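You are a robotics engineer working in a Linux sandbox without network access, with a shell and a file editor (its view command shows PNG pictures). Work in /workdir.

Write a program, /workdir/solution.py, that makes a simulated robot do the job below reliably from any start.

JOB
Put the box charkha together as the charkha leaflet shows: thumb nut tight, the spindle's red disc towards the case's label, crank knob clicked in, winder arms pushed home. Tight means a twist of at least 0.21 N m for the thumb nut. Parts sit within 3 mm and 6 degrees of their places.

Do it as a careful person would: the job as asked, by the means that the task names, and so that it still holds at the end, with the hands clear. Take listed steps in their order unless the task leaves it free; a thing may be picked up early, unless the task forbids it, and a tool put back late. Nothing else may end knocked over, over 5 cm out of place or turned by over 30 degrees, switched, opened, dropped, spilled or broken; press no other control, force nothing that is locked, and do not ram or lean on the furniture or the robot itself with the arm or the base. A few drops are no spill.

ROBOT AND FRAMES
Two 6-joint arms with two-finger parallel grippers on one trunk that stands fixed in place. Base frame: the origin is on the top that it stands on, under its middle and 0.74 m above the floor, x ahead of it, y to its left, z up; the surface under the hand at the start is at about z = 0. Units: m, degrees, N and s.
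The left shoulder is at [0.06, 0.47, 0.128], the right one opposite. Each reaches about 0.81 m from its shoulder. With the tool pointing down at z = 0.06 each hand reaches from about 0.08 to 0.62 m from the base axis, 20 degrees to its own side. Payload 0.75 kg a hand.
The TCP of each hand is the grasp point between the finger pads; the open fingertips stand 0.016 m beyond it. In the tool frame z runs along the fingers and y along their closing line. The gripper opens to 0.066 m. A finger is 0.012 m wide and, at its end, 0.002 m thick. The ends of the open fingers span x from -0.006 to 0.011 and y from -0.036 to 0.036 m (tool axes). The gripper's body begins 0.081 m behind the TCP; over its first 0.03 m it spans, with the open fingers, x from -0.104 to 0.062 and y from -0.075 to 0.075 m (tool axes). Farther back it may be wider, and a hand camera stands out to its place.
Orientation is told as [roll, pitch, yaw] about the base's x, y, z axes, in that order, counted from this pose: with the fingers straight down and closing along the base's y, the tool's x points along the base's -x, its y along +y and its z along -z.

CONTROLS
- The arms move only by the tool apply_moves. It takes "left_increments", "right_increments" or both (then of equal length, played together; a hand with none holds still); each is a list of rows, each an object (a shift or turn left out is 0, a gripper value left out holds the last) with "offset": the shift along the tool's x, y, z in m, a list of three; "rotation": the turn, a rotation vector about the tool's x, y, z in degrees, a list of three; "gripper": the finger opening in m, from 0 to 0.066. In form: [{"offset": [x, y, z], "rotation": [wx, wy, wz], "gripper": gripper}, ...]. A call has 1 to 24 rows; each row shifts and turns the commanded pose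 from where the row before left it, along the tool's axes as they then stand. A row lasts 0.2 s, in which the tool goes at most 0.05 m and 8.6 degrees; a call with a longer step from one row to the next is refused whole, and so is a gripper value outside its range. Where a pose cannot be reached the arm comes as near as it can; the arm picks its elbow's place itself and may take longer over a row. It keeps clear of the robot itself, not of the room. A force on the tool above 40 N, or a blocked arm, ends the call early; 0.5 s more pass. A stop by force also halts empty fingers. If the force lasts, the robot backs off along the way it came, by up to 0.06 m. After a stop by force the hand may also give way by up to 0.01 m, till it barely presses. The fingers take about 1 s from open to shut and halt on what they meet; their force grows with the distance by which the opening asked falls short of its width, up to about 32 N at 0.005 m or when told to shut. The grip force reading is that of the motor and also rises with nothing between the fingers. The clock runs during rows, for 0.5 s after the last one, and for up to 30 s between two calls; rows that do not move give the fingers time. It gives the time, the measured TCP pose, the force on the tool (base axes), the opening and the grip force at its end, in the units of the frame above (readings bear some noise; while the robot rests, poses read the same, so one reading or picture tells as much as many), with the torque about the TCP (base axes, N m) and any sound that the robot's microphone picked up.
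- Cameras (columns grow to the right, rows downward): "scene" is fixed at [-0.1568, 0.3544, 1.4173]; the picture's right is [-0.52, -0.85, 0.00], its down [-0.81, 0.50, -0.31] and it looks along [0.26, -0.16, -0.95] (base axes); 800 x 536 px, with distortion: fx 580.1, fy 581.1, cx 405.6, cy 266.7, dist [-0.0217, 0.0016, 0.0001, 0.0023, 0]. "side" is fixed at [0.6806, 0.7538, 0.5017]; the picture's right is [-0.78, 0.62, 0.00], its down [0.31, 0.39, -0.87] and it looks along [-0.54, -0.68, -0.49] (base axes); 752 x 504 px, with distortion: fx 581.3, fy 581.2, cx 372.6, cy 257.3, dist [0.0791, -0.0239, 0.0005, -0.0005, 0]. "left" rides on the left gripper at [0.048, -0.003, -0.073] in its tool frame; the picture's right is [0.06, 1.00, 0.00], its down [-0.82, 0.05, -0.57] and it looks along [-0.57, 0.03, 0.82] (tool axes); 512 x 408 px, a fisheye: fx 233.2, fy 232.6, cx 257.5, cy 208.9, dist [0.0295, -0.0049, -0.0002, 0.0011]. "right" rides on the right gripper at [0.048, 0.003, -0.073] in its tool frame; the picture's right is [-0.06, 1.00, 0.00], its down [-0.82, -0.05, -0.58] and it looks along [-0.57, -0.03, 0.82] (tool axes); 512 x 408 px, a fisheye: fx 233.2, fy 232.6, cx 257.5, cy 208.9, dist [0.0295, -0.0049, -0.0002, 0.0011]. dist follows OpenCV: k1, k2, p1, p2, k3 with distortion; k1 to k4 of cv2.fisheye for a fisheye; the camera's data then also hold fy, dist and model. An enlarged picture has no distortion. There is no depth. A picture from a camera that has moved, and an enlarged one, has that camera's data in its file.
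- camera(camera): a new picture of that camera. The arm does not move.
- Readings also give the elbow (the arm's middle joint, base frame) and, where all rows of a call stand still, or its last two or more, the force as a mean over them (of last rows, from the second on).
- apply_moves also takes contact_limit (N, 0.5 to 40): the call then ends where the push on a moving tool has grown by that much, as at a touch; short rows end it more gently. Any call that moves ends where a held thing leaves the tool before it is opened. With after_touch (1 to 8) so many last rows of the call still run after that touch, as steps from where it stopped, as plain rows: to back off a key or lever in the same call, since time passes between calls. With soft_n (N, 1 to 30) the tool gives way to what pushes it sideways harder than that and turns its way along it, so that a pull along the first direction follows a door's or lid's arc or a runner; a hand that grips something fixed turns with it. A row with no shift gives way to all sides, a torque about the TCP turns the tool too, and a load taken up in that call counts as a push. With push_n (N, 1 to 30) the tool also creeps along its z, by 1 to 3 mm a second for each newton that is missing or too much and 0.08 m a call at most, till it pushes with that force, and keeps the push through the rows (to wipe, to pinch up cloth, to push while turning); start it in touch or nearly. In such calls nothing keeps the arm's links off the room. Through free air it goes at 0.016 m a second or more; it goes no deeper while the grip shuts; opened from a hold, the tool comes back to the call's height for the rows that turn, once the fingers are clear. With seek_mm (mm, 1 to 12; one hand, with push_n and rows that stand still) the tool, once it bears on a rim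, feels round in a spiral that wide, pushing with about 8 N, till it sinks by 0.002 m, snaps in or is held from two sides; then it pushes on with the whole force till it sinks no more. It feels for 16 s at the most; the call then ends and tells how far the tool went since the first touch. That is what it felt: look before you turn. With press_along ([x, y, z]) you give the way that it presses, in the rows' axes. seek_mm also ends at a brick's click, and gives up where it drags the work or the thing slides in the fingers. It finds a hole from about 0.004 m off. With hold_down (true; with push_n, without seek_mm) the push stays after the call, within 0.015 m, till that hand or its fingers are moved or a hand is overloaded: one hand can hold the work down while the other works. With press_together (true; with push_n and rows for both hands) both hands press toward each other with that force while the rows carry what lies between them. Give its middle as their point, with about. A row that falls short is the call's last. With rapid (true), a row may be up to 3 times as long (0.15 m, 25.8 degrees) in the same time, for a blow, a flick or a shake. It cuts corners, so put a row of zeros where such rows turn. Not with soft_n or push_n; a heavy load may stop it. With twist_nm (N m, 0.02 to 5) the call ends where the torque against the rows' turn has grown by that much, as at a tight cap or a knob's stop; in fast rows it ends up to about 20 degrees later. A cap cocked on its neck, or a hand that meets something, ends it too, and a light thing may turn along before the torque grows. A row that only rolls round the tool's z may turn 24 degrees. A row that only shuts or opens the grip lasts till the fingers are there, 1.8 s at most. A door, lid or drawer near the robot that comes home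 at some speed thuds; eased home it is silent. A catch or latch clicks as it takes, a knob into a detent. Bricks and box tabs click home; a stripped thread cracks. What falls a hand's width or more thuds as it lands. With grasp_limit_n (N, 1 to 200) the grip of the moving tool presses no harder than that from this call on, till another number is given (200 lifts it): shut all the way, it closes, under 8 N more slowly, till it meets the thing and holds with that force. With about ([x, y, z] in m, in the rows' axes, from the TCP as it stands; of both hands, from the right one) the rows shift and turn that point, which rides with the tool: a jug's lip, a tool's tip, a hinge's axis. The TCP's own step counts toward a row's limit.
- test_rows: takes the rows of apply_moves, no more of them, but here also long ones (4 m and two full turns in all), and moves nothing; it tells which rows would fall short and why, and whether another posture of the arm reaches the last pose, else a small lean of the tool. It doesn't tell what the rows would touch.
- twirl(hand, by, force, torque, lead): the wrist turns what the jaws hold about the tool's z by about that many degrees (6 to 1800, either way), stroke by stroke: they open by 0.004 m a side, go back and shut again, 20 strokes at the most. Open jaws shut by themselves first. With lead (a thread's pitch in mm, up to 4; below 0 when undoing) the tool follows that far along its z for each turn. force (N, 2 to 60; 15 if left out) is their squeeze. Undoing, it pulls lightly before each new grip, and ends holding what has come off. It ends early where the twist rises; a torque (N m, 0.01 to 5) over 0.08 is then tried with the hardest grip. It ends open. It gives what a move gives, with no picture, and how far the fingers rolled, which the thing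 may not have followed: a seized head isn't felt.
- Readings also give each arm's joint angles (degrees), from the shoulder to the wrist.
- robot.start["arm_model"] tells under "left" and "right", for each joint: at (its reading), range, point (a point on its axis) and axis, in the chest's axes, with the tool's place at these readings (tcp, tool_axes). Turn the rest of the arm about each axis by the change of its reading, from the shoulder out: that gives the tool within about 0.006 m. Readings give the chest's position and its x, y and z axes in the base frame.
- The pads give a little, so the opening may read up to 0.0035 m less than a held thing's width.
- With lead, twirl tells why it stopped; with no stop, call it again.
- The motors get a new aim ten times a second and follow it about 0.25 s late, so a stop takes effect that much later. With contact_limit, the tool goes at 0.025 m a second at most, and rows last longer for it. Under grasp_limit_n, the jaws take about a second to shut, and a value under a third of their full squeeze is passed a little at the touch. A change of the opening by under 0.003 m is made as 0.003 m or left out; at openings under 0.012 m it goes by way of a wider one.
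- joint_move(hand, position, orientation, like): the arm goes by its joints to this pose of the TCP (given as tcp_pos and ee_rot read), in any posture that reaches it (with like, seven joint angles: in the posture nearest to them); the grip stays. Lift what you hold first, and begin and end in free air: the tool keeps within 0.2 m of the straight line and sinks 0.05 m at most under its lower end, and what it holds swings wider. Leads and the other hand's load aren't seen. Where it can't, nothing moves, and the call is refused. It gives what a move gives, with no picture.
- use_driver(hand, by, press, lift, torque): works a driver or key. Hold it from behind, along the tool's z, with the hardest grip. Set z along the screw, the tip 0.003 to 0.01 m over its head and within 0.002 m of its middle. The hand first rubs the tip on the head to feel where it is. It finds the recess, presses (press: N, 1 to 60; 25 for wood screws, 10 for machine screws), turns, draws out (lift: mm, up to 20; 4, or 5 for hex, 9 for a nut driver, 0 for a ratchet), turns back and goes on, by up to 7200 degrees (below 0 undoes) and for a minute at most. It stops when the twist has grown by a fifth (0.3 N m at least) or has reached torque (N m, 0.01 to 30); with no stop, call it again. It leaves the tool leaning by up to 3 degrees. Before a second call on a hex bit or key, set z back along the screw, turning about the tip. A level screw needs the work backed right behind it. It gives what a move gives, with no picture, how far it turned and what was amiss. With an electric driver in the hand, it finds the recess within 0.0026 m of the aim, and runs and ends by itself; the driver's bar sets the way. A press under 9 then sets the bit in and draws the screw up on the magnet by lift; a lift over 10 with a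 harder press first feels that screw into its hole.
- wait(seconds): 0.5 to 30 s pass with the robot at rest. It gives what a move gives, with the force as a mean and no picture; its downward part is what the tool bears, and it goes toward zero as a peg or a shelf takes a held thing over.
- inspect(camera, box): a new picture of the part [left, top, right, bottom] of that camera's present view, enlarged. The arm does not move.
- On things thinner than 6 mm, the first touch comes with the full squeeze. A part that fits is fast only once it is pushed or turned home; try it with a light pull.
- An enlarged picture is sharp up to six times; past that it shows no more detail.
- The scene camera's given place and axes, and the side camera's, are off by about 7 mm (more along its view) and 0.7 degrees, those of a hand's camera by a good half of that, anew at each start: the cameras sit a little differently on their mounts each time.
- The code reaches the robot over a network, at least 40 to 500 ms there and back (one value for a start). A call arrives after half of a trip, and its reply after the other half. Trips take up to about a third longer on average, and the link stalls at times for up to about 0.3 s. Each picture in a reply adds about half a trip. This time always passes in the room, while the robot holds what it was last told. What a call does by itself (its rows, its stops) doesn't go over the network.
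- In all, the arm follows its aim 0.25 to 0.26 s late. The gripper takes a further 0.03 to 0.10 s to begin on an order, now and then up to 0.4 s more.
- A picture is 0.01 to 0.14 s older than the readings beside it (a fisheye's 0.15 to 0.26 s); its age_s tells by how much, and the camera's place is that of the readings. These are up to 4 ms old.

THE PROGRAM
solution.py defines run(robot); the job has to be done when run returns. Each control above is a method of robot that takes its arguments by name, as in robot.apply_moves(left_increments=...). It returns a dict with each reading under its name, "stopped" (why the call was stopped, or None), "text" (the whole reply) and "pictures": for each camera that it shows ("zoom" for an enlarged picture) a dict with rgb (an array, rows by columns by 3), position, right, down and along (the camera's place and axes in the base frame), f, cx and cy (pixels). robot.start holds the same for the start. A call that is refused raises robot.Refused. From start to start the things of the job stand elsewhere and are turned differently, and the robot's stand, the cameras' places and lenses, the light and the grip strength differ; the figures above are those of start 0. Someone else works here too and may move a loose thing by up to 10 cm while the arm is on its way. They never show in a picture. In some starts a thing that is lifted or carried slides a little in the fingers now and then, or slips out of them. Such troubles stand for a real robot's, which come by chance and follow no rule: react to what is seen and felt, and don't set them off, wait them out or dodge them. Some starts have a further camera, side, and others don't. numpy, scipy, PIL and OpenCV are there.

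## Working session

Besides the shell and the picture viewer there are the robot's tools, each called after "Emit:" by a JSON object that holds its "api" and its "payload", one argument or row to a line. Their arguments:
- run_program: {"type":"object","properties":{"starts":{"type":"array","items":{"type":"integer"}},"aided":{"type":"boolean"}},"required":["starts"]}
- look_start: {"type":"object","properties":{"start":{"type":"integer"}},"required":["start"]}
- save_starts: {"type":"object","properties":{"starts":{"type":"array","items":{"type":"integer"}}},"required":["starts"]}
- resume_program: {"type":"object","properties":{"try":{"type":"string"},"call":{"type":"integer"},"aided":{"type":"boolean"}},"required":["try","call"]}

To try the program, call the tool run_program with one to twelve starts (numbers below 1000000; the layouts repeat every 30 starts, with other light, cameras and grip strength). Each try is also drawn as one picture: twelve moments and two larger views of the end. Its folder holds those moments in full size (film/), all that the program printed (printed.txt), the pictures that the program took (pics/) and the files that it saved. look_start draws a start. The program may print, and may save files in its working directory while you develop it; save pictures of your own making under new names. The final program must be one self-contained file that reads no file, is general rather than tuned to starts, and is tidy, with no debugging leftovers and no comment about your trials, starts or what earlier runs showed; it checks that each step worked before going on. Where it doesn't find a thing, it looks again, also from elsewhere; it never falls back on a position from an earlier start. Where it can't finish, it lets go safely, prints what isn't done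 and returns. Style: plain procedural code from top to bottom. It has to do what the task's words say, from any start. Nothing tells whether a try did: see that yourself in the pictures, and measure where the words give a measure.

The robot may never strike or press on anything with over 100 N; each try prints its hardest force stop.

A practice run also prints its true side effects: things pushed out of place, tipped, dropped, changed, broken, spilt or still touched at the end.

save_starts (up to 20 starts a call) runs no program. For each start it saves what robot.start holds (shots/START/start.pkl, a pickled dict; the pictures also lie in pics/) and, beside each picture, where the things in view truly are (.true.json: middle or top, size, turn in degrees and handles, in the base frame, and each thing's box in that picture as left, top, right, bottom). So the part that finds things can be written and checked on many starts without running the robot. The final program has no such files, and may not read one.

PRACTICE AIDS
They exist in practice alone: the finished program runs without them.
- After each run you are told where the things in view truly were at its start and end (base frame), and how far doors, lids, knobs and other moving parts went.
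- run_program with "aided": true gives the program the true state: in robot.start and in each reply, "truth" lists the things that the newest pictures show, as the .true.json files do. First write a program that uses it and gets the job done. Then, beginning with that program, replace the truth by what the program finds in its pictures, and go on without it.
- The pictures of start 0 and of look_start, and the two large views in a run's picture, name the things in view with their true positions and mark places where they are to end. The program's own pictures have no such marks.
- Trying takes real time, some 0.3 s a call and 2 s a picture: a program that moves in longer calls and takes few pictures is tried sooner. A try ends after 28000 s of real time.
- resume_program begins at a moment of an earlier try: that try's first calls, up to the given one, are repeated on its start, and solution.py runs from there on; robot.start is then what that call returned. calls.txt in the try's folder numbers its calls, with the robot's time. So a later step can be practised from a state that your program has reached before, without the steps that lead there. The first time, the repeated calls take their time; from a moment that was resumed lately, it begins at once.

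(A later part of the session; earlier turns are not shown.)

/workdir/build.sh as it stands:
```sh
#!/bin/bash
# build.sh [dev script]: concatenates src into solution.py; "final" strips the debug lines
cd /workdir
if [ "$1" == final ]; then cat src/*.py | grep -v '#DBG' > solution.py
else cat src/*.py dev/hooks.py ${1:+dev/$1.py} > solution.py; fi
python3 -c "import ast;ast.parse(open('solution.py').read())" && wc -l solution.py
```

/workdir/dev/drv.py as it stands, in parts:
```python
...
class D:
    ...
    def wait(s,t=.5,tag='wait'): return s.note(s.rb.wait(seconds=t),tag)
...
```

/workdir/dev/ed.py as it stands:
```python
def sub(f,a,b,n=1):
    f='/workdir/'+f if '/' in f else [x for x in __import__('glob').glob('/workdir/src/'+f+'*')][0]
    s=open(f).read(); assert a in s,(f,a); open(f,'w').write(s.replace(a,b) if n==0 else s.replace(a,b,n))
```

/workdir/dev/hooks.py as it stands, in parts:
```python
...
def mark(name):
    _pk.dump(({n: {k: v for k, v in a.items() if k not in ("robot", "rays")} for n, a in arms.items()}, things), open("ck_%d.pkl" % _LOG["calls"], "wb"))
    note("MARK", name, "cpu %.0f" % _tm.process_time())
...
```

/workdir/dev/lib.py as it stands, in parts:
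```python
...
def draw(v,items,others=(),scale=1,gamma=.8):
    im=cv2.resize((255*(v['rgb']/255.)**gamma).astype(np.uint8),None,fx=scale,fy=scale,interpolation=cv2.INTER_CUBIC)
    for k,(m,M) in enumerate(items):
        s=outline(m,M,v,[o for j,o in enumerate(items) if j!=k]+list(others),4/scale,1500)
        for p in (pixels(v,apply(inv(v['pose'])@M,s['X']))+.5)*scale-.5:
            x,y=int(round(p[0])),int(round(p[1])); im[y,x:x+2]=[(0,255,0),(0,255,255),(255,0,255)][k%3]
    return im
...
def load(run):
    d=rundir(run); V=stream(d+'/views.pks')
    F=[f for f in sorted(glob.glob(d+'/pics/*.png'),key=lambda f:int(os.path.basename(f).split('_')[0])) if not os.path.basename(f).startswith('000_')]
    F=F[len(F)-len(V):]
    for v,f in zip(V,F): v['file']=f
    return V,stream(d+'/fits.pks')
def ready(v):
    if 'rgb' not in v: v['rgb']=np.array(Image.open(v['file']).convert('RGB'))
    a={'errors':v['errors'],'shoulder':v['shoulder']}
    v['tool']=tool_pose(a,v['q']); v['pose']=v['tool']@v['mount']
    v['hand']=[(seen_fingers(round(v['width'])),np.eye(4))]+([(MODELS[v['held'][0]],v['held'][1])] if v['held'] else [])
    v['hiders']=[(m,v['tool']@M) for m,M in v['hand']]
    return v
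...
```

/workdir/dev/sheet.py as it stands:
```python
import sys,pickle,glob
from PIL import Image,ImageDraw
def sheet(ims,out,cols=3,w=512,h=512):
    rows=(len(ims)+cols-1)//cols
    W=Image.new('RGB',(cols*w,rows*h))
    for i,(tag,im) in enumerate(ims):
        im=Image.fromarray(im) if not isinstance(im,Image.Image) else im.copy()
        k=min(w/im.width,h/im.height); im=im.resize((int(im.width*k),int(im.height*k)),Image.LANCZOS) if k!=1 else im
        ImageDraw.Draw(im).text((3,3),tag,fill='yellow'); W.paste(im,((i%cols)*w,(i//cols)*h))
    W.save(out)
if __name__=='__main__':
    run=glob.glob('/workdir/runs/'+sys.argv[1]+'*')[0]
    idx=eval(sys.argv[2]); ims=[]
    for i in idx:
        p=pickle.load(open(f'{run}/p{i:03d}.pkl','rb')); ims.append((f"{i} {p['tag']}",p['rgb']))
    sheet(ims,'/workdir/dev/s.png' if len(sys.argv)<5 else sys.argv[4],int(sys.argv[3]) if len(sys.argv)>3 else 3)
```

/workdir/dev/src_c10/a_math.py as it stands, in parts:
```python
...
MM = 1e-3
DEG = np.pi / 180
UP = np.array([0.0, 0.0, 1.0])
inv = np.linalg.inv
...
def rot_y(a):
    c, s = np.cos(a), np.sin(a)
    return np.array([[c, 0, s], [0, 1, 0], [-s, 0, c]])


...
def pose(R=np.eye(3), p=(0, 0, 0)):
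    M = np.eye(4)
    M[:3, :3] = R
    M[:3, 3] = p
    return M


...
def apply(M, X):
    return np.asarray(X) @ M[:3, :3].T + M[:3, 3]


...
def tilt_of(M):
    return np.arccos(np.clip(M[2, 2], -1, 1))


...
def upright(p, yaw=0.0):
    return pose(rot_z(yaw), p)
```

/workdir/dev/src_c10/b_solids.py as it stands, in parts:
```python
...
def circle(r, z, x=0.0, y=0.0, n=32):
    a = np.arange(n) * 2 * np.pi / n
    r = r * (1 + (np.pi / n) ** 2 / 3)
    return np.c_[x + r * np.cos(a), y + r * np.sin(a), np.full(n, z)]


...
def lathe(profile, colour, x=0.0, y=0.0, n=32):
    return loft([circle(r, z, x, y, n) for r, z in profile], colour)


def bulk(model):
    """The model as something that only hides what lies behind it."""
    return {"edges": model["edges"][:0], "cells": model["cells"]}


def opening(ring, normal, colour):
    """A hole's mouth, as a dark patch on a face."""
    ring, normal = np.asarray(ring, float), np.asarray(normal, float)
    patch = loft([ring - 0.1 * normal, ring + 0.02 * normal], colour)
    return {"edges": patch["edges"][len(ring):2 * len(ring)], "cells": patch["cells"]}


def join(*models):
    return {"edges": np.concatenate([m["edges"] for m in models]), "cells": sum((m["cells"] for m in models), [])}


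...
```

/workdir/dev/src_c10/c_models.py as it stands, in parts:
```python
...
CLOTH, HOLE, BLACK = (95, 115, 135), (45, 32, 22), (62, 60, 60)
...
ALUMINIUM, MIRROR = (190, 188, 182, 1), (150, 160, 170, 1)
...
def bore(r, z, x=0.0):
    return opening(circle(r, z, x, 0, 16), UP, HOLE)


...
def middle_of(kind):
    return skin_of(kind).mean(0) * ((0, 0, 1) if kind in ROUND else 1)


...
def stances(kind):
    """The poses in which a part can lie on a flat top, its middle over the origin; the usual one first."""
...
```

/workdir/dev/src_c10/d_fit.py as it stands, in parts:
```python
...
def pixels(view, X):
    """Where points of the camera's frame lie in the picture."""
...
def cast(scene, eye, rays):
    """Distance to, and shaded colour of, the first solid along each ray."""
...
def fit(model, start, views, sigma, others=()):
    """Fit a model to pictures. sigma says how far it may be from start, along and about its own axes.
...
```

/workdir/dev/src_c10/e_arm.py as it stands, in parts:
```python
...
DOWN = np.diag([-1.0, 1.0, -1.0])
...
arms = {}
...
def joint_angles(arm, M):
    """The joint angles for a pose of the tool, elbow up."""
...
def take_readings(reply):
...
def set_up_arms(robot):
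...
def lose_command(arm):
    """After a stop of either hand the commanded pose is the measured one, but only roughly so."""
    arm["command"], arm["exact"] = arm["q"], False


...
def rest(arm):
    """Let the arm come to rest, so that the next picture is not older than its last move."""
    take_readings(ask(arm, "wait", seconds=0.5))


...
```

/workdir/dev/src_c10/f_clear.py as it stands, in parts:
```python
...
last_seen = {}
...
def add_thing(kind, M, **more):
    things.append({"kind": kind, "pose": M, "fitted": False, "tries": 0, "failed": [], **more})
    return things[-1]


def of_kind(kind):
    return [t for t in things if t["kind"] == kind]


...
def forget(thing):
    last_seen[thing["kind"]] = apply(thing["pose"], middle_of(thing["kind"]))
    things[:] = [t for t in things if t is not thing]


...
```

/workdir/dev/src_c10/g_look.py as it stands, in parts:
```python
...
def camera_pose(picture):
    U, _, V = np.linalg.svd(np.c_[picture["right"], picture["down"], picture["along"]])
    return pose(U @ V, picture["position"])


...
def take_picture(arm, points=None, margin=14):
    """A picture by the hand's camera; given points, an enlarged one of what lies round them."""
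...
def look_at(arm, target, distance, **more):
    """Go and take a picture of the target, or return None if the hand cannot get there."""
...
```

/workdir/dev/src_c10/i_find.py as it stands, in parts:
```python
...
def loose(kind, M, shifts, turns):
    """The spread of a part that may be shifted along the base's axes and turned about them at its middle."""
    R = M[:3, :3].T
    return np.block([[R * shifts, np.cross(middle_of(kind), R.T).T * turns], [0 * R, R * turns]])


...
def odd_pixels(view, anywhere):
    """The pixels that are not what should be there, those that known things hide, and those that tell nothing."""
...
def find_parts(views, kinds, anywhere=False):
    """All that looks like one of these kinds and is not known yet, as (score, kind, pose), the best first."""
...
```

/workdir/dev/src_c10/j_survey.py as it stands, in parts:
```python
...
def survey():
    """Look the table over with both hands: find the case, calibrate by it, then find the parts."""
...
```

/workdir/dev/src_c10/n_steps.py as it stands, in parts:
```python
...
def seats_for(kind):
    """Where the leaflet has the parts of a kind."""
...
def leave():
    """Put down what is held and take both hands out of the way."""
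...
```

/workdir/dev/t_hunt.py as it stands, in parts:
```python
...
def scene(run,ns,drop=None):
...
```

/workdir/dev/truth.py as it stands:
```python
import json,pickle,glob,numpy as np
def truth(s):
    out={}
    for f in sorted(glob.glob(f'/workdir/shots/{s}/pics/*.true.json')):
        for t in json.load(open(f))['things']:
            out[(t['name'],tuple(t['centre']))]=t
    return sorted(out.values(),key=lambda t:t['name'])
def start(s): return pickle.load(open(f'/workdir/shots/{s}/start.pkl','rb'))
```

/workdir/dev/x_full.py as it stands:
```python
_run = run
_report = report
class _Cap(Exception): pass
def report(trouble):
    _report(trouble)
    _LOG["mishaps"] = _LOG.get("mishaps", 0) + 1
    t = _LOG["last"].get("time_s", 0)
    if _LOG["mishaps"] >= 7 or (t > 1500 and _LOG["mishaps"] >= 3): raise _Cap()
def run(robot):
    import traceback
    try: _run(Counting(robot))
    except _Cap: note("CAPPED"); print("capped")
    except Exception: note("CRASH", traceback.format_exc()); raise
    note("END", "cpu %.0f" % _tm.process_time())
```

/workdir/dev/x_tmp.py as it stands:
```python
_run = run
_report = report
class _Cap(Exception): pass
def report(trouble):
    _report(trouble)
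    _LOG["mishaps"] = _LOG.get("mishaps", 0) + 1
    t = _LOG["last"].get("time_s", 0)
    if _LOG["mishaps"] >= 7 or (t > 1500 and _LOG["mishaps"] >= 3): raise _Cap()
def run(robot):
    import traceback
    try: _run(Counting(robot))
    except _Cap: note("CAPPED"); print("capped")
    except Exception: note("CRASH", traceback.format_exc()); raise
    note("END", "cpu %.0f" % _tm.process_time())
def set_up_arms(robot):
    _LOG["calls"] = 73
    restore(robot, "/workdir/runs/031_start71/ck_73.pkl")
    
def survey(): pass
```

Emit:
{"api": "save_starts", "payload": {
  "starts": [103]
}}

```text
shots/103: start.pkl, pics/000_scene.true.json, pics/000_right.true.json, pics/000_left.true.json, pics/000_side.true.json
```

```bash
cd /workdir && grep -n "DBG" src/*.py | cut -c1-170 | head -50; cat dev/ed.py dev/lg.sh dev/show.py; sed -n 100,114p runs/037_start103/calls.txt; head -3 runs/037_start103/calls.txt
```

```text
src/e_arm.py:134:            note("cut short", arm["name"], reply["stopped"], [t for t in reply["text"].split("\n") if "reach" in t])  #DBG
src/e_arm.py:193:        note("    settle", off / MM, turned / DEG, (arm["q"] - q) / DEG)  #DBG
src/g_look.py:27:    keep(view)  #DBG
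src/h_calib.py:13:    note("mount", arm["name"], untwist(M) / MM, [round(t[1], 2) for t in tries])  #DBG
src/j_survey.py:21:            note("found", kind, score, M[:3, 3], tilt_of(M) / DEG)  #DBG
src/j_survey.py:98:    note("case", case["pose"][:2, 3], heading(case["pose"][:, 0]) / DEG, *[np.r_[a["errors"][:6] / DEG, a["errors"][6:] / MM] for a in arms.values()]) 
src/j_survey.py:124:    note("case again", [f[1] for f in fits], M[:3, 3] - case["pose"][:3, 3])  #DBG
src/k_plan.py:285:    note("plan", kind, best[0], arm["name"], "goal" if stopover is None else stopover["pose"][:3, 3], "width", hold["width"], "depth", hold["cost"], "le
src/l_handle.py:39:    note("  look", kind, np.array([f[:2] for f in fits]).ravel(), (seen - M)[:3, 3] / MM, M[:3, :3] @ rotvec(inv(M) @ seen) / DEG)  #DBG
src/l_handle.py:40:    record("look", kind, M, seen, score, [view], spread)  #DBG
src/l_handle.py:77:    moved = inv(tool) @ seen @ K  #DBG
src/l_handle.py:78:    note("  grip", kind, score, (apply(moved, PINCH) - PINCH) / MM, rotvec(moved) / DEG, "w", arm["width"])  #DBG
src/l_handle.py:79:    record("grip", kind, place_of(thing), seen, score, views, spread)  #DBG
src/l_handle.py:122:    note("  at grasp", off / MM)  #DBG
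src/l_handle.py:168:    note("  set down", (tool_pose(arm) - M)[:3, 3] / MM)  #DBG
src/m_fitting.py:25:    note("  hole", float(contrast[k]), angles[k] / DEG, seen.mean())  #DBG
src/m_fitting.py:32:    note("  hole fit", score, untwist(inv(M) @ finer) / np.array([MM] * 3 + [DEG] * 3))  #DBG
src/m_fitting.py:44:    note("  case", score, (apply(M @ inv(case["pose"]), views[0]["tool"][:3, 3]) - views[0]["tool"][:3, 3]) / MM, rotvec(M @ inv(case["pose"])) / DEG)
src/m_fitting.py:45:    record("case", "case", case["pose"], M, score, views, spread)  #DBG
src/m_fitting.py:60:    note("  part", thing["kind"], score, (M - start)[:3, 3] / MM, rotvec(M @ inv(start)) / DEG)  #DBG
src/m_fitting.py:61:    record("part", thing["kind"], start, M, score, views, spread)  #DBG
src/m_fitting.py:124:    note("SEATED", kind, score, off[:3] / MM, off[3:] / DEG)  #DBG
src/m_fitting.py:195:            note("  change", change / MM, rotvec(inv(before) @ M) / DEG)  #DBG
src/m_fitting.py:223:        note("  slip on", (s["stroke"] - short_of(arm, M, s)) / MM, (tool_pose(arm) - M)[:3, 3] / MM, arm["force"])  #DBG
src/m_fitting.py:236:    note("  home", short_of(arm, M, s) / MM, (tool_pose(arm) - M)[:3, 3] / MM, arm["force"])  #DBG
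src/m_fitting.py:260:    note("  twists", np.array(twists), np.median(arm["idle twists"]), arm["width"])  #DBG
src/m_fitting.py:282:        note("    stroke", (tool_pose(arm) - M)[:3, 3] / MM, arm["idle twists"][-1], arm["width"])  #DBG
src/m_fitting.py:305:        note("  swing", error / DEG)  #DBG
src/m_fitting.py:320:            note("  pushed", force, arm["force"], tool_pose(arm)[:3, 3] / MM, sounds)  #DBG
src/m_fitting.py:337:        note("  left", short_of(arm, M, s) / MM)  #DBG
src/n_steps.py:100:        mark("fetched " + kind)  #DBG
src/n_steps.py:114:    mark("fitted " + kind)  #DBG
src/n_steps.py:119:    note("TROUBLE", trouble); mark("trouble")  #DBG
src/n_steps.py:189:        mark("surveyed")  #DBG
def sub(f,a,b,n=1):
    f='/workdir/'+f if '/' in f else [x for x in __import__('glob').glob('/workdir/src/'+f+'*')][0]
    s=open(f).read(); assert a in s,(f,a); open(f,'w').write(s.replace(a,b) if n==0 else s.replace(a,b,n))
#!/bin/bash
# lg.sh RUN from-pattern count [exclude]
awk -v p="$2" '$0 ~ p {f=1} f' /workdir/runs/$1/log.txt | grep -vE "${4:-settle|MARK}" | head -${3:-40} | sed 's/np.float64//g; s/ [0-9]*s c/ c/; s/  */ /g' | cut -c1-150
# show.py RUN "[picture numbers]" [cols] [size]: pictures with the fits that used them
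from lib import *
ims=[]
for spec in sys.argv[1].split('+'):
  run,idx=spec.split(':')
  V,F=load(run)
  for n in eval(idx):
    v=ready(V[n]); fs=[f for f in F if v['n'] in f['views']]
    items=[(MODELS[f['kind']],f['M']) for f in fs]
    o=others_of(v,fs[-1]['kind'],fs[-1]['start']) if fs else []
    ims.append(('%s %d '%(run,v['n'])+' '.join('%s %.2f'%(f['tag'],f['score']) for f in fs),draw(v,items,o) if 'RAW' not in os.environ else v['rgb']))
c=int(sys.argv[2]) if len(sys.argv)>2 else 3; w=int(sys.argv[3]) if len(sys.argv)>3 else 512
sheet(ims,'/workdir/dev/s.png',min(c,len(ims)),w,w)
100 178.8 s inspect
101 181.3 s apply_moves
102 183.6 s apply_moves
103 185.9 s apply_moves
104 188.1 s apply_moves
105 189.6 s apply_moves
106 191.3 s apply_moves
107 192.7 s wait
108 193.1 s inspect
109 197.7 s apply_moves
110 199.1 s wait
111 203.1 s apply_moves
112 204.2 s joint_move
113 204.6 s camera
114 206.3 s apply_moves
1 2.6 s apply_moves
2 3.8 s joint_move
3 6.1 s apply_moves
```

```bash
cd /workdir && cat > dev/x_side.py <<'E'


def _run(robot):
    robot.start = _pk.load(open("/workdir/shots/103/start.pkl", "rb"))
    set_up_arms(robot)
    take_readings(robot.wait(seconds=0.5))
    for a in arms.values(): lose_command(a)
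    survey()
    s = seats_for("spindle holder")[0]
    add_thing("spindle holder", s["pose"], seat=s, fast=True)["fitted"] = True
    for t in of_kind("thumb nut"): forget(t)
    last_seen["thumb nut"] = np.array([0.47, 0.2, 0.0])
    mark("side")
    spot_ = np.array([0.481, 0.169, 0.014])
    for name in ("left", "right"):
        arm = arms[name]
        for distance in (0.26, 0.15):
            for yaw in ((0, 60, 120, 180, 240, 300) if name == "left" else (0, 90, 270)):
                v = look_at(arm, spot_, distance, yaws=(yaw,))
                if v:
                    rest(arm)
                    take_picture(arm, spot_ + np.array([[1, 1, 1], [-1, -1, -1], [1, -1, 0], [-1, 1, 0]]) * 0.016, 22)
    leave()
E
./build.sh x_side
```

```text
2623 solution.py
```

Emit:
{"api": "resume_program", "payload": {
  "try": "037_start103",
  "call": 110
}}

```text
start 103: the program crashed; ended at 199 s after 0 calls; force stops 0; side effects: none; picture: runs/039_start103/film.png
truly, at the start (base frame, m): brass bush middle [0.152, -0.108, 0.006], turned 140.0 degrees; brass bush middle [0.436, -0.064, 0.006], turned 104.0 degrees; large wheel middle [0.223, -0.277, 0.016], turned 75.0 degrees; small wheel middle [0.37, -0.29, 0.02], turned -77.0 degrees; spindle holder middle [0.446, 0.195, 0.023], turned -89.0 degrees; spindle middle [0.427, 0.055, 0.021], turned 172.0 degrees; winder hub middle [0.481, 0.284, 0.021], turned 49.0 degrees; winder arm middle [0.467, 0.423, 0.02], turned -41.0 degrees; winder arm middle [0.128, 0.145, 0.02], turned 98.0 degrees; winder arm middle [0.22, 0.348, 0.02], turned 93.0 degrees; winder arm middle [0.321, 0.367, 0.02], turned 80.0 degrees; crank knob middle [0.189, -0.008, 0.009], turned -146.0 degrees; thumb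 nut middle [0.499, 0.012, 0.009], turned -102.0 degrees; charkha case middle [0.3, 0.03, 0.043], turned -90.0 degrees; spindle rest middle [0.425, 0.035, 0.013], turned -98.0 degrees; knob block middle [0.49, -0.095, 0.01], turned -90.0 degrees
truly, at the end (base frame, m): brass bush middle [0.152, -0.108, 0.006], turned 140.0 degrees; brass bush middle [0.436, -0.064, 0.006], turned 104.0 degrees; large wheel middle [0.223, -0.277, 0.016], turned 75.0 degrees; small wheel middle [0.37, -0.29, 0.02], turned -77.0 degrees; spindle holder middle [0.3, 0.16, 0.04], turned -90.0 degrees; spindle middle [0.427, 0.055, 0.021], turned 172.0 degrees; winder hub middle [0.481, 0.284, 0.021], turned 49.0 degrees; winder arm middle [0.467, 0.423, 0.02], turned -41.0 degrees; winder arm middle [0.128, 0.145, 0.02], turned 98.0 degrees; winder arm middle [0.22, 0.348, 0.02], turned 93.0 degrees; winder arm middle [0.321, 0.367, 0.02], turned 80.0 degrees; crank knob middle [0.189, -0.008, 0.009], turned -146.0 degrees; thumb nut middle [0.481, 0.169, 0.014], turned 133.0 degrees; spindle rest middle [0.425, 0.035, 0.013], turned -98.0 degrees; charkha case middle [0.3, 0.03, 0.043], turned -90.0 degrees; charkha leaflet middle [0.638, 0.016, 0.133], turned -88.0 degrees
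Traceback (most recent call last):
  File "solution.py", line 2544, in run
    set_up_arms(robot)
    ~~~~~~~~~~~^^^^^^^
  File "solution.py", line 665, in set_up_arms
    arm["lens"] = dict(robot.start["pictures"][name])
                       ~~~~~~~~~~~~~~~~~~~~~~~^^^^^^
KeyError: 'left'
```

```bash
cd /workdir && wc -l dev/hooks.py dev/x_full.py && cat dev/x_full.py dev/x_side.py > dev/x_tmp.py && ./build.sh x_tmp && python3 -c "
import pickle;d=pickle.load(open('/workdir/shots/103/start.pkl','rb'));print(d.keys(),d['pictures'].keys())"
```

```text
  41 dev/hooks.py
  14 dev/x_full.py
  55 total
2637 solution.py
dict_keys(['stopped', 'text', 'time_s', 'left_tcp_pos', 'left_ee_rot', 'left_contact_force', 'left_ft_torque', 'left_grip_width', 'left_gripper_force', 'left_joint angles', 'left_elbow', 'right_tcp_pos', 'right_ee_rot', 'right_contact_force', 'right_ft_torque', 'right_grip_width', 'right_gripper_force', 'right_joint angles', 'right_elbow', 'chest position', 'chest axes', 'pictures', 'arm_model']) dict_keys(['scene', 'right', 'left', 'side'])
```

Emit:
{"api": "resume_program", "payload": {
  "try": "037_start103",
  "call": 110
}}

```text
start 103: the program ran to its end; ended at 425 s after 133 calls; force stops 0; side effects: none; picture: runs/040_start103/film.png
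truly, at the start (base frame, m): brass bush middle [0.152, -0.108, 0.006], turned 140.0 degrees; brass bush middle [0.436, -0.064, 0.006], turned 104.0 degrees; large wheel middle [0.223, -0.277, 0.016], turned 75.0 degrees; small wheel middle [0.37, -0.29, 0.02], turned -77.0 degrees; spindle holder middle [0.446, 0.195, 0.023], turned -89.0 degrees; spindle middle [0.427, 0.055, 0.021], turned 172.0 degrees; winder hub middle [0.481, 0.284, 0.021], turned 49.0 degrees; winder arm middle [0.467, 0.423, 0.02], turned -41.0 degrees; winder arm middle [0.128, 0.145, 0.02], turned 98.0 degrees; winder arm middle [0.22, 0.348, 0.02], turned 93.0 degrees; winder arm middle [0.321, 0.367, 0.02], turned 80.0 degrees; crank knob middle [0.189, -0.008, 0.009], turned -146.0 degrees; thumb nut middle [0.499, 0.012, 0.009], turned -102.0 degrees; charkha case middle [0.3, 0.03, 0.043], turned -90.0 degrees; spindle rest middle [0.425, 0.035, 0.013], turned -98.0 degrees; knob block middle [0.49, -0.095, 0.01], turned -90.0 degrees
truly, at the end (base frame, m): brass bush middle [0.152, -0.108, 0.006], turned 140.0 degrees; brass bush middle [0.436, -0.064, 0.006], turned 104.0 degrees; large wheel middle [0.223, -0.277, 0.016], turned 75.0 degrees; small wheel middle [0.37, -0.29, 0.02], turned -77.0 degrees; spindle holder middle [0.3, 0.16, 0.04], turned -90.0 degrees; spindle middle [0.427, 0.055, 0.021], turned 172.0 degrees; winder hub middle [0.481, 0.284, 0.021], turned 49.0 degrees; winder arm middle [0.467, 0.423, 0.02], turned -41.0 degrees; winder arm middle [0.128, 0.145, 0.02], turned 98.0 degrees; winder arm middle [0.22, 0.348, 0.02], turned 93.0 degrees; winder arm middle [0.321, 0.367, 0.02], turned 80.0 degrees; crank knob middle [0.189, -0.008, 0.009], turned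 -146.0 degrees; thumb nut middle [0.481, 0.169, 0.014], turned 133.0 degrees; dobby lag middle [0.335, -0.422, 0.009], turned 0.0 degrees; dobby lag middle [0.335, -0.478, 0.009], turned 0.0 degrees; dobby lag middle [0.335, -0.534, 0.009], turned 0.0 degrees
```

```bash
cd /workdir && cat runs/040_start103/log.txt | cut -c1-160 | tail -25; cd dev; python3 - <<'E'
from lib import *
V,F=load('040_start103'); print(len(V))
ims=[]
for v in V[28:]:
    ready(v)
    if v.get('model')!='fisheye': ims.append(('%d %s z%.0f'%(v['n'],v['arm'],v['pose'][2,3]*1000),v['rgb']))
print([(v['n'],v.get('model','z')[0]) for v in V[24:]])
sheet(ims,'s.png',6,330,330)
E
```

```text
[p4 31s c11] mount right [ 5.79 -3.02 -5.54 -0.15  2.19  1.33] [np.float64(0.88), np.float64(0.88), np.float64(0.89)]
[p16 88s c36] mount left [-2.35  2.59 -2.54  2.13 -6.27  0.98] [np.float64(0.79), np.float64(0.79), np.float64(0.79)]
[p28 164s c62] case [0.3  0.03] -90.14 [ 0.42 -0.29  0.08 -1.86  0.03 -1.65  0.81 -0.52 -1.77] [ 1.05  0.25  0.47 -3.49 -0.7  -2.52 -0.81  0.52  1.16]
[p28 172s c62] found large wheel 0.97 [ 0.22 -0.28  0.  ] 0.01
[p28 172s c62] found small wheel 0.96 [ 0.37 -0.29  0.  ] 0.00
[p28 172s c62] found winder hub 0.95 [ 0.48  0.28 -0.  ] 0.00
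[p28 172s c62] found knob block 0.93 [ 0.49 -0.1  -0.  ] 0.00
[p28 172s c62] found winder arm 0.88 [0.22 0.34 0.  ] 0.00
[p28 172s c62] found brass bush 0.87 [ 0.15 -0.11 -0.  ] 0.00
[p28 172s c62] found brass bush 0.85 [ 0.43 -0.07 -0.  ] 0.00
[p28 172s c62] found crank knob 0.84 [ 0.19 -0.03  0.01] 86.35
[p28 172s c62] found winder arm 0.83 [0.32 0.36 0.  ] 0.00
[p28 172s c62] found winder arm 0.83 [0.47 0.42 0.  ] 0.00
[p28 172s c62] found spindle rest 0.79 [ 0.42  0.03 -0.  ] 0.00
[p28 172s c62] found winder arm 0.79 [0.13 0.14 0.  ] 0.00
[p28 172s c62] found spindle 0.77 [0.42 0.03 0.02] 90.00
[p28 175s c62] MARK side cpu 17
[p60 386s c133] END cpu 19
60
[(24, 'f'), (25, 'f'), (26, 'f'), (27, 'f'), (28, 'f'), (29, 'z'), (30, 'f'), (31, 'z'), (32, 'f'), (33, 'z'), (34, 'f'), (35, 'z'), (36, 'f'), (37, 'z'), (38, 'f'), (39, 'z'), (40, 'f'), (41, 'z'), (42, 'f'), (43, 'z'), (44, 'f'), (45, 'z'), (46, 'f'), (47, 'z'), (48, 'f'), (49, 'z'), (50, 'f'), (51, 'z'), (52, 'f'), (53, 'z'), (54, 'f'), (55, 'z'), (56, 'f'), (57, 'z'), (58, 'f'), (59, 'z')]
```

View /workdir/dev/s.png

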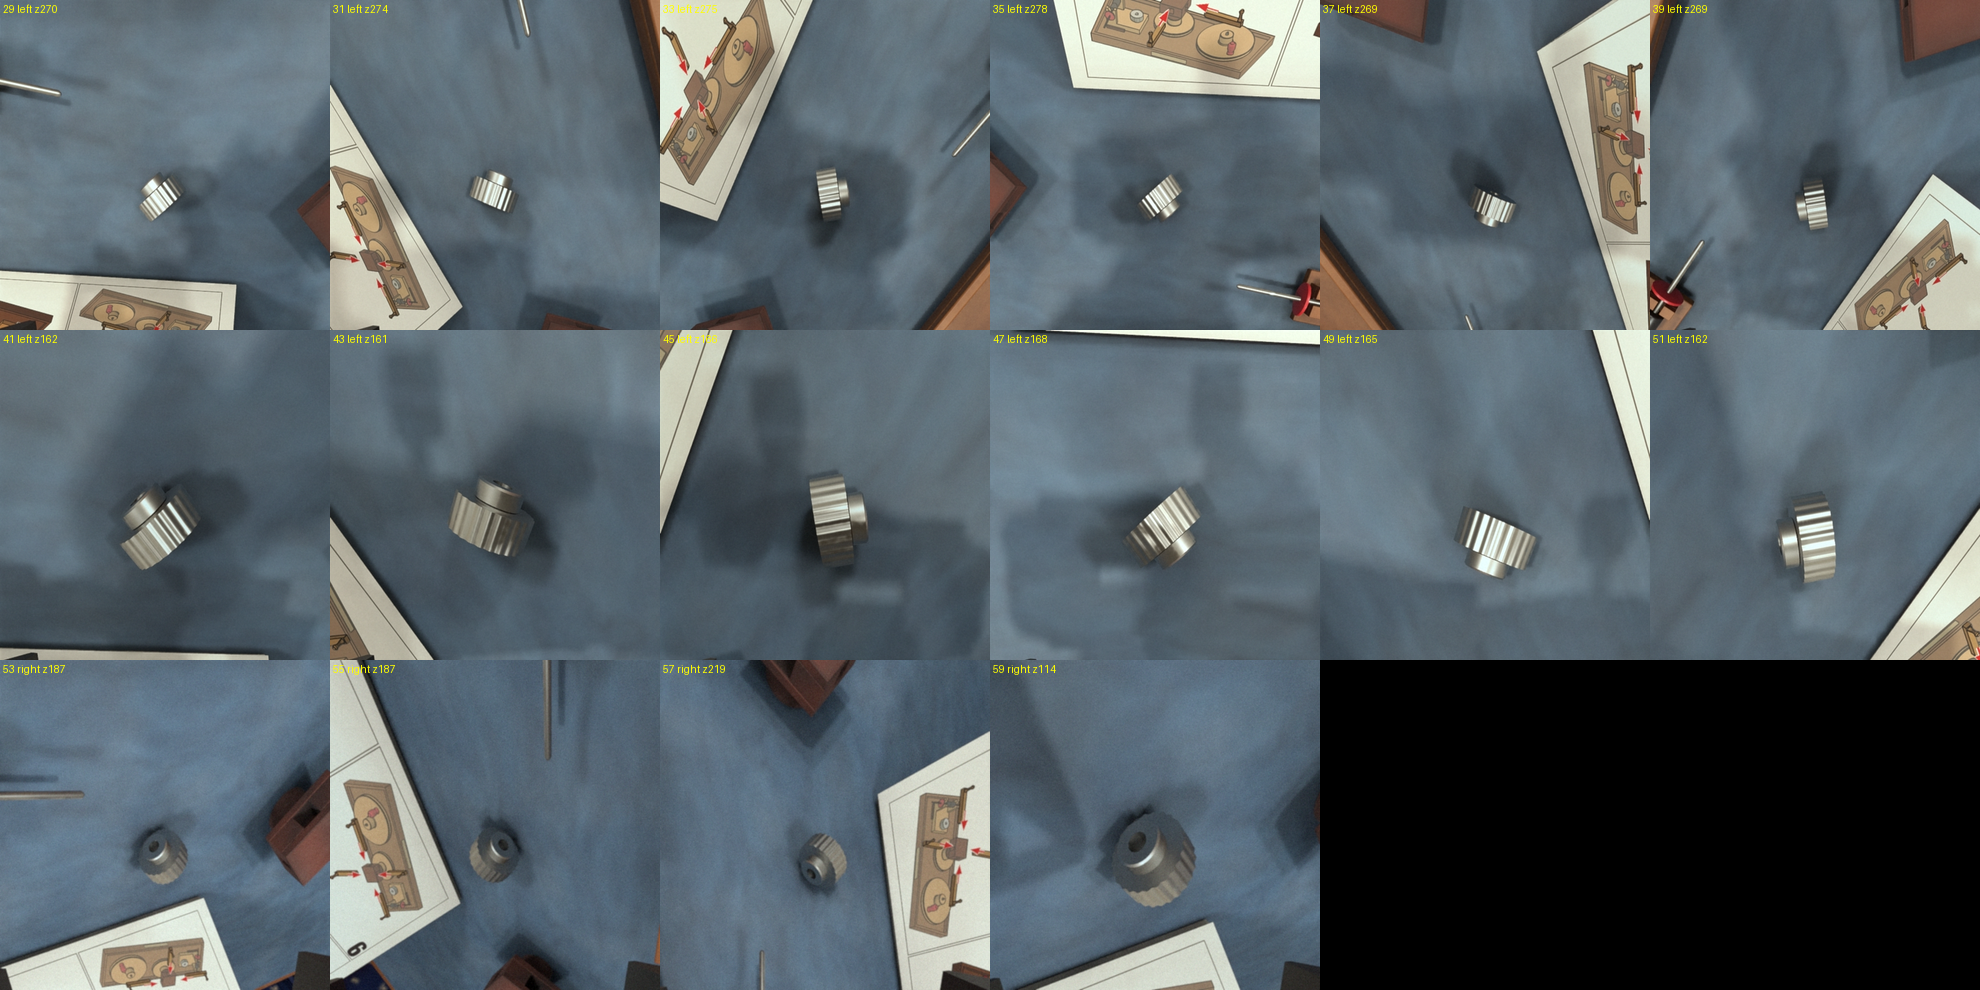

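```bash
cd /workdir/dev; cat > t_nut.py <<'E'
from lib import *
V,F=load('040_start103')
def nut(r=13.85,z=5,c=7,top=17):
    return join(lathe([(r,z),(r,top)],MIRROR),lathe([(c,0),(c,z)],MIRROR),bore(3.28,top+.05),opening(circle(3.28,-.05,n=16),-UP,HOLE))
Z=[ready(V[n]) for n in (41,43,45,47,49,51,59)]
m=nut(13.85,6,8)
def start(yaw): return upright((.481,.169,0),yaw*DEG)@pose(rot_y(np.pi/2),(-.009,0,.01385))
sp=lambda M,k=1:loose('thumb nut',M,np.array([3,3,1])*MM*k,np.array([2,2,8])*DEG*k)
best=max((fit(m,start(y),[Z[0]],sp(start(y)))[1],y) for y in range(0,360,20)); print(best)
Ms=[fit(m,start(best[1]),[v],sp(start(best[1]))) for v in Z]
for M,s,_ in Ms: print('%.2f'%s,apply(M,(0,0,.009))*1000,M[:3,2])
for r,z,c in [(13.85,5,7),(13.85,6,7),(13.85,6,7.5),(13.85,6,8),(13.85,6.5,7.5),(13.85,7,7.5),(13.85,7,8),(13.85,7,7),(13.5,6,7.5),(14.1,6,7.5),(13.85,5.5,7.5)]:
    mm=nut(r,z,c); s=[fit(mm,M,[v],sp(M,.3))[1] for (M,_,_),v in zip(Ms,Z)]
    print(r,z,c,np.array(s),'%.3f'%np.mean(s))
mm=nut(13.85,6,7.5)
sheet([(str(v['n']),draw(v,[(mm,fit(mm,M,[v],sp(M,.3))[0])],scale=2)[240:-240,240:-240]) for (M,_,_),v in zip(Ms,Z)],'s.png',4,480,480)
print(Z[0]['rgb'].shape,[ (np.round(tilt_of(s)/DEG),np.round(s[:3,3]*1000)) for s in stances('thumb nut')])
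E
python3 t_nut.py
```

```text
(np.float64(0.704035030615709), 40)
0.70 [481.47 166.27  14.38] [0.74 0.67 0.01]
0.73 [480.94 166.34  14.34] [0.74 0.67 0.01]
0.78 [480.65 166.27  14.18] [ 0.74  0.68 -0.  ]
0.70 [480.11 166.21  14.06] [ 0.74  0.68 -0.  ]
0.78 [481.22 165.25  14.22] [ 0.74  0.67 -0.  ]
0.70 [481.52 165.52  14.08] [0.74 0.67 0.01]
0.57 [479.96 165.66  13.43] [0.74 0.67 0.03]
13.85 5 7 [0.46 0.51 0.61 0.58 0.65 0.48 0.49] 0.541
13.85 6 7 [0.71 0.72 0.78 0.71 0.79 0.74 0.44] 0.698
13.85 6 7.5 [0.71 0.72 0.71 0.76 0.77 0.69 0.66] 0.716
13.85 6 8 [0.7  0.73 0.77 0.7  0.78 0.7  0.54] 0.706
13.85 6.5 7.5 [0.46 0.45 0.57 0.56 0.63 0.44 0.62] 0.533
13.85 7 7.5 [0.51 0.48 0.58 0.58 0.62 0.51 0.5 ] 0.539
13.85 7 8 [0.49 0.46 0.62 0.55 0.67 0.5  0.41] 0.531
13.85 7 7 [0.51 0.47 0.58 0.55 0.67 0.56 0.44] 0.541
13.5 6 7.5 [0.69 0.73 0.79 0.73 0.88 0.73 0.64] 0.743
14.1 6 7.5 [0.67 0.71 0.77 0.7  0.73 0.68 0.57] 0.690
13.85 5.5 7.5 [0.51 0.58 0.59 0.58 0.66 0.56 0.62] 0.584
(512, 512, 3) [(np.float64(0.0), array([0., 0., 0.])), (np.float64(180.0), array([ 0.,  0., 17.])), (np.float64(36.0), array([ 3., -5.,  4.])), (np.float64(90.0), array([-8.,  6., 14.]))]
```

View /workdir/dev/s.png

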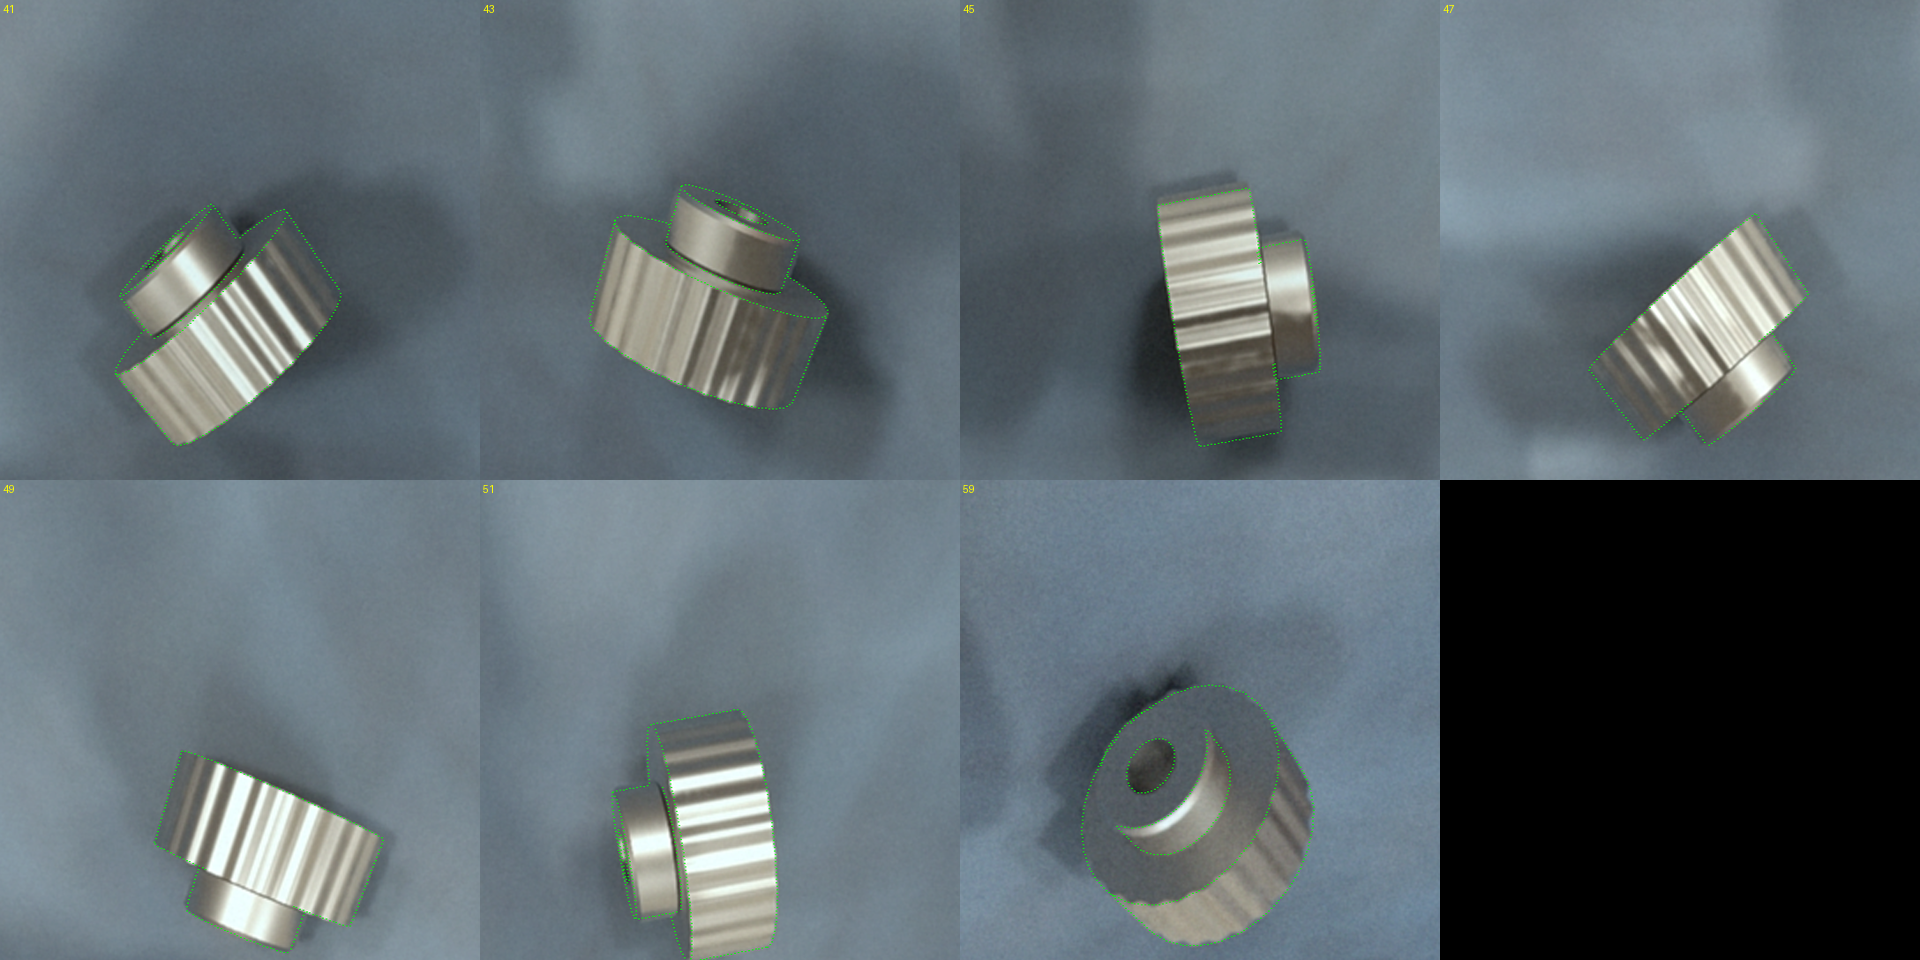

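```bash
cd /workdir/dev; python3 - <<'E'
from ed import sub
sub('c_','''def hub_model():''','''def nut_model():
    """While the nut stands, its sides mirror the cloth; so they count only once it is tipped over."""
    body = join(lathe([(13.85, 6), (13.85, 16.9)], MIRROR), lathe([(7.5, 0), (7.5, 6)], MIRROR))
    return dict(join(opening(circle(13.85, 17), UP, ALUMINIUM), bore(3.28, 17.05), bulk(body)),
                tipped=join(body, bore(3.28, 16.95), opening(circle(3.28, -0.05, n=16), -UP, HOLE)))


def hub_model():''')
sub('c_','''join(opening(circle(13.85, 17), UP, ALUMINIUM), bore(3.28, 17.05),
                      bulk(lathe([(13.85, 5), (13.85, 16.9)], MIRROR)), bulk(lathe([(7, 0), (7, 5)], MIRROR))),''','nut_model(),')
sub('d_','''    C = view["pose"]
    eye, E''','''    C, hiders = view["pose"], [hider for hider in view["hiders"] if hider[0] is not model]
    model = model.get("tipped", model) if M[2, 2] < 0.9 else model
    eye, E''')
sub('d_','''    scene = [(model, M), *others, *[hider for hider in view["hiders"] if hider[0] is not model]]
    depth, colour = cast(scene, eye,''','''    depth, colour = cast([(model, M), *others, *hiders], eye,''')
E
cat > t_side.py <<'E'
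from t_hunt import *
import lib
def views037(names,ref):
    out=[]
    for n in names:
        d='/workdir/runs/037_start103/pics/'+n; v=json.load(open(d+'.json')); v['rgb']=np.array(Image.open(d+'.png').convert('RGB'))
        h=n.split('_')[1]; r=[x for x in ref if x['arm']==h][-1]
        lens=json.load(open('/workdir/runs/037_start103/pics/000_%s.json'%h))
        import pickle; S=pickle.load(open('/workdir/shots/103/start.pkl','rb'))
        T0=pose(Rotation.from_euler('xyz',S[h+'_ee_rot'],degrees=True).as_matrix()@DOWN,S[h+'_tcp_pos'])
        T=camera_pose(v)@inv(inv(T0)@camera_pose(lens))
        v.update(arm=h,q=joint_angles({'shoulder':r['shoulder']},T),width=66,errors=r['errors'],mount=r['mount'],shoulder=r['shoulder'],held=None,n=n)
        out.append(ready(v))
    return out
if __name__=='__main__':
    vs=scene('040_start103',[28,30,32,34,36,38,52,54,56],'thumb nut'); ref=vs
    last_seen['thumb nut']=np.array([.47,.25,0])
    sets=[vs[:2],vs[2:4],vs[4:6],vs[6:9]]+[views037(s,ref) for s in (['139_left','141_left'],['139_left','141_left','143_left','145_left','148_left','150_left'],['178_right','183_left'],['188_left','190_left'])]
    ims=[]
    for s in sets:
        t=time.time(); f=find_parts(s,['thumb nut'],True)
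        print([v['n'] for v in s],'%.0fs'%(time.time()-t))
        for sc,k,M in f: print('   %.2f'%sc,apply(M,middle_of(k))*1000,'tilt %.0f'%(tilt_of(M)/DEG),M[:3,2])
        for v in s[:2]:
            odd,hid,dark=odd_pixels(v,True); im=v['rgb'].copy(); im[odd]=im[odd]//2+np.uint8([0,127,0]); im[dark]=im[dark]//2+np.uint8([127,0,0])
            u=pixels(v,apply(inv(v['pose']),(.481,.166,.014))).astype(int); c=np.s_[max(0,u[1]-30):u[1]+30,max(0,u[0]-30):u[0]+30]
            if im[c].size: ims+=[(str(v['n']),cv2.resize(v['rgb'][c],(240,240),interpolation=0)),('',cv2.resize(im[c],(240,240),interpolation=0))]
    sheet(ims,'s.png',8,240,240)
E
python3 t_side.py
```

```text
[28, 30] 1s
   0.86 [482.79 166.22  13.83] tilt 90 [ 0.78  0.62 -0.  ]
   0.51 [623.42 216.22  12.46] tilt 43 [ 0.53 -0.44  0.73]
[32, 34] 0s
   0.85 [481.57 166.64  13.83] tilt 90 [ 0.78  0.62 -0.  ]
[36, 38] 1s
   0.70 [482.37 165.81  13.83] tilt 90 [ 0.67  0.75 -0.  ]
[52, 54, 56] 4s
   0.54 [489.21 171.52  12.48] tilt 43 [0.56 0.4  0.73]
['139_left', '141_left'] 2s
   0.75 [482.95 166.17  13.83] tilt 90 [ 0.79  0.61 -0.  ]
['139_left', '141_left', '143_left', '145_left', '148_left', '150_left'] 3s
   0.76 [483.08 166.42  13.83] tilt 90 [ 0.77  0.63 -0.  ]
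['178_right', '183_left'] 1s
   0.77 [483.21 166.5   13.82] tilt 90 [0.79 0.61 0.  ]
['188_left', '190_left'] 0s
   0.79 [482.68 166.26  13.82] tilt 90 [ 0.65  0.76 -0.  ]
```

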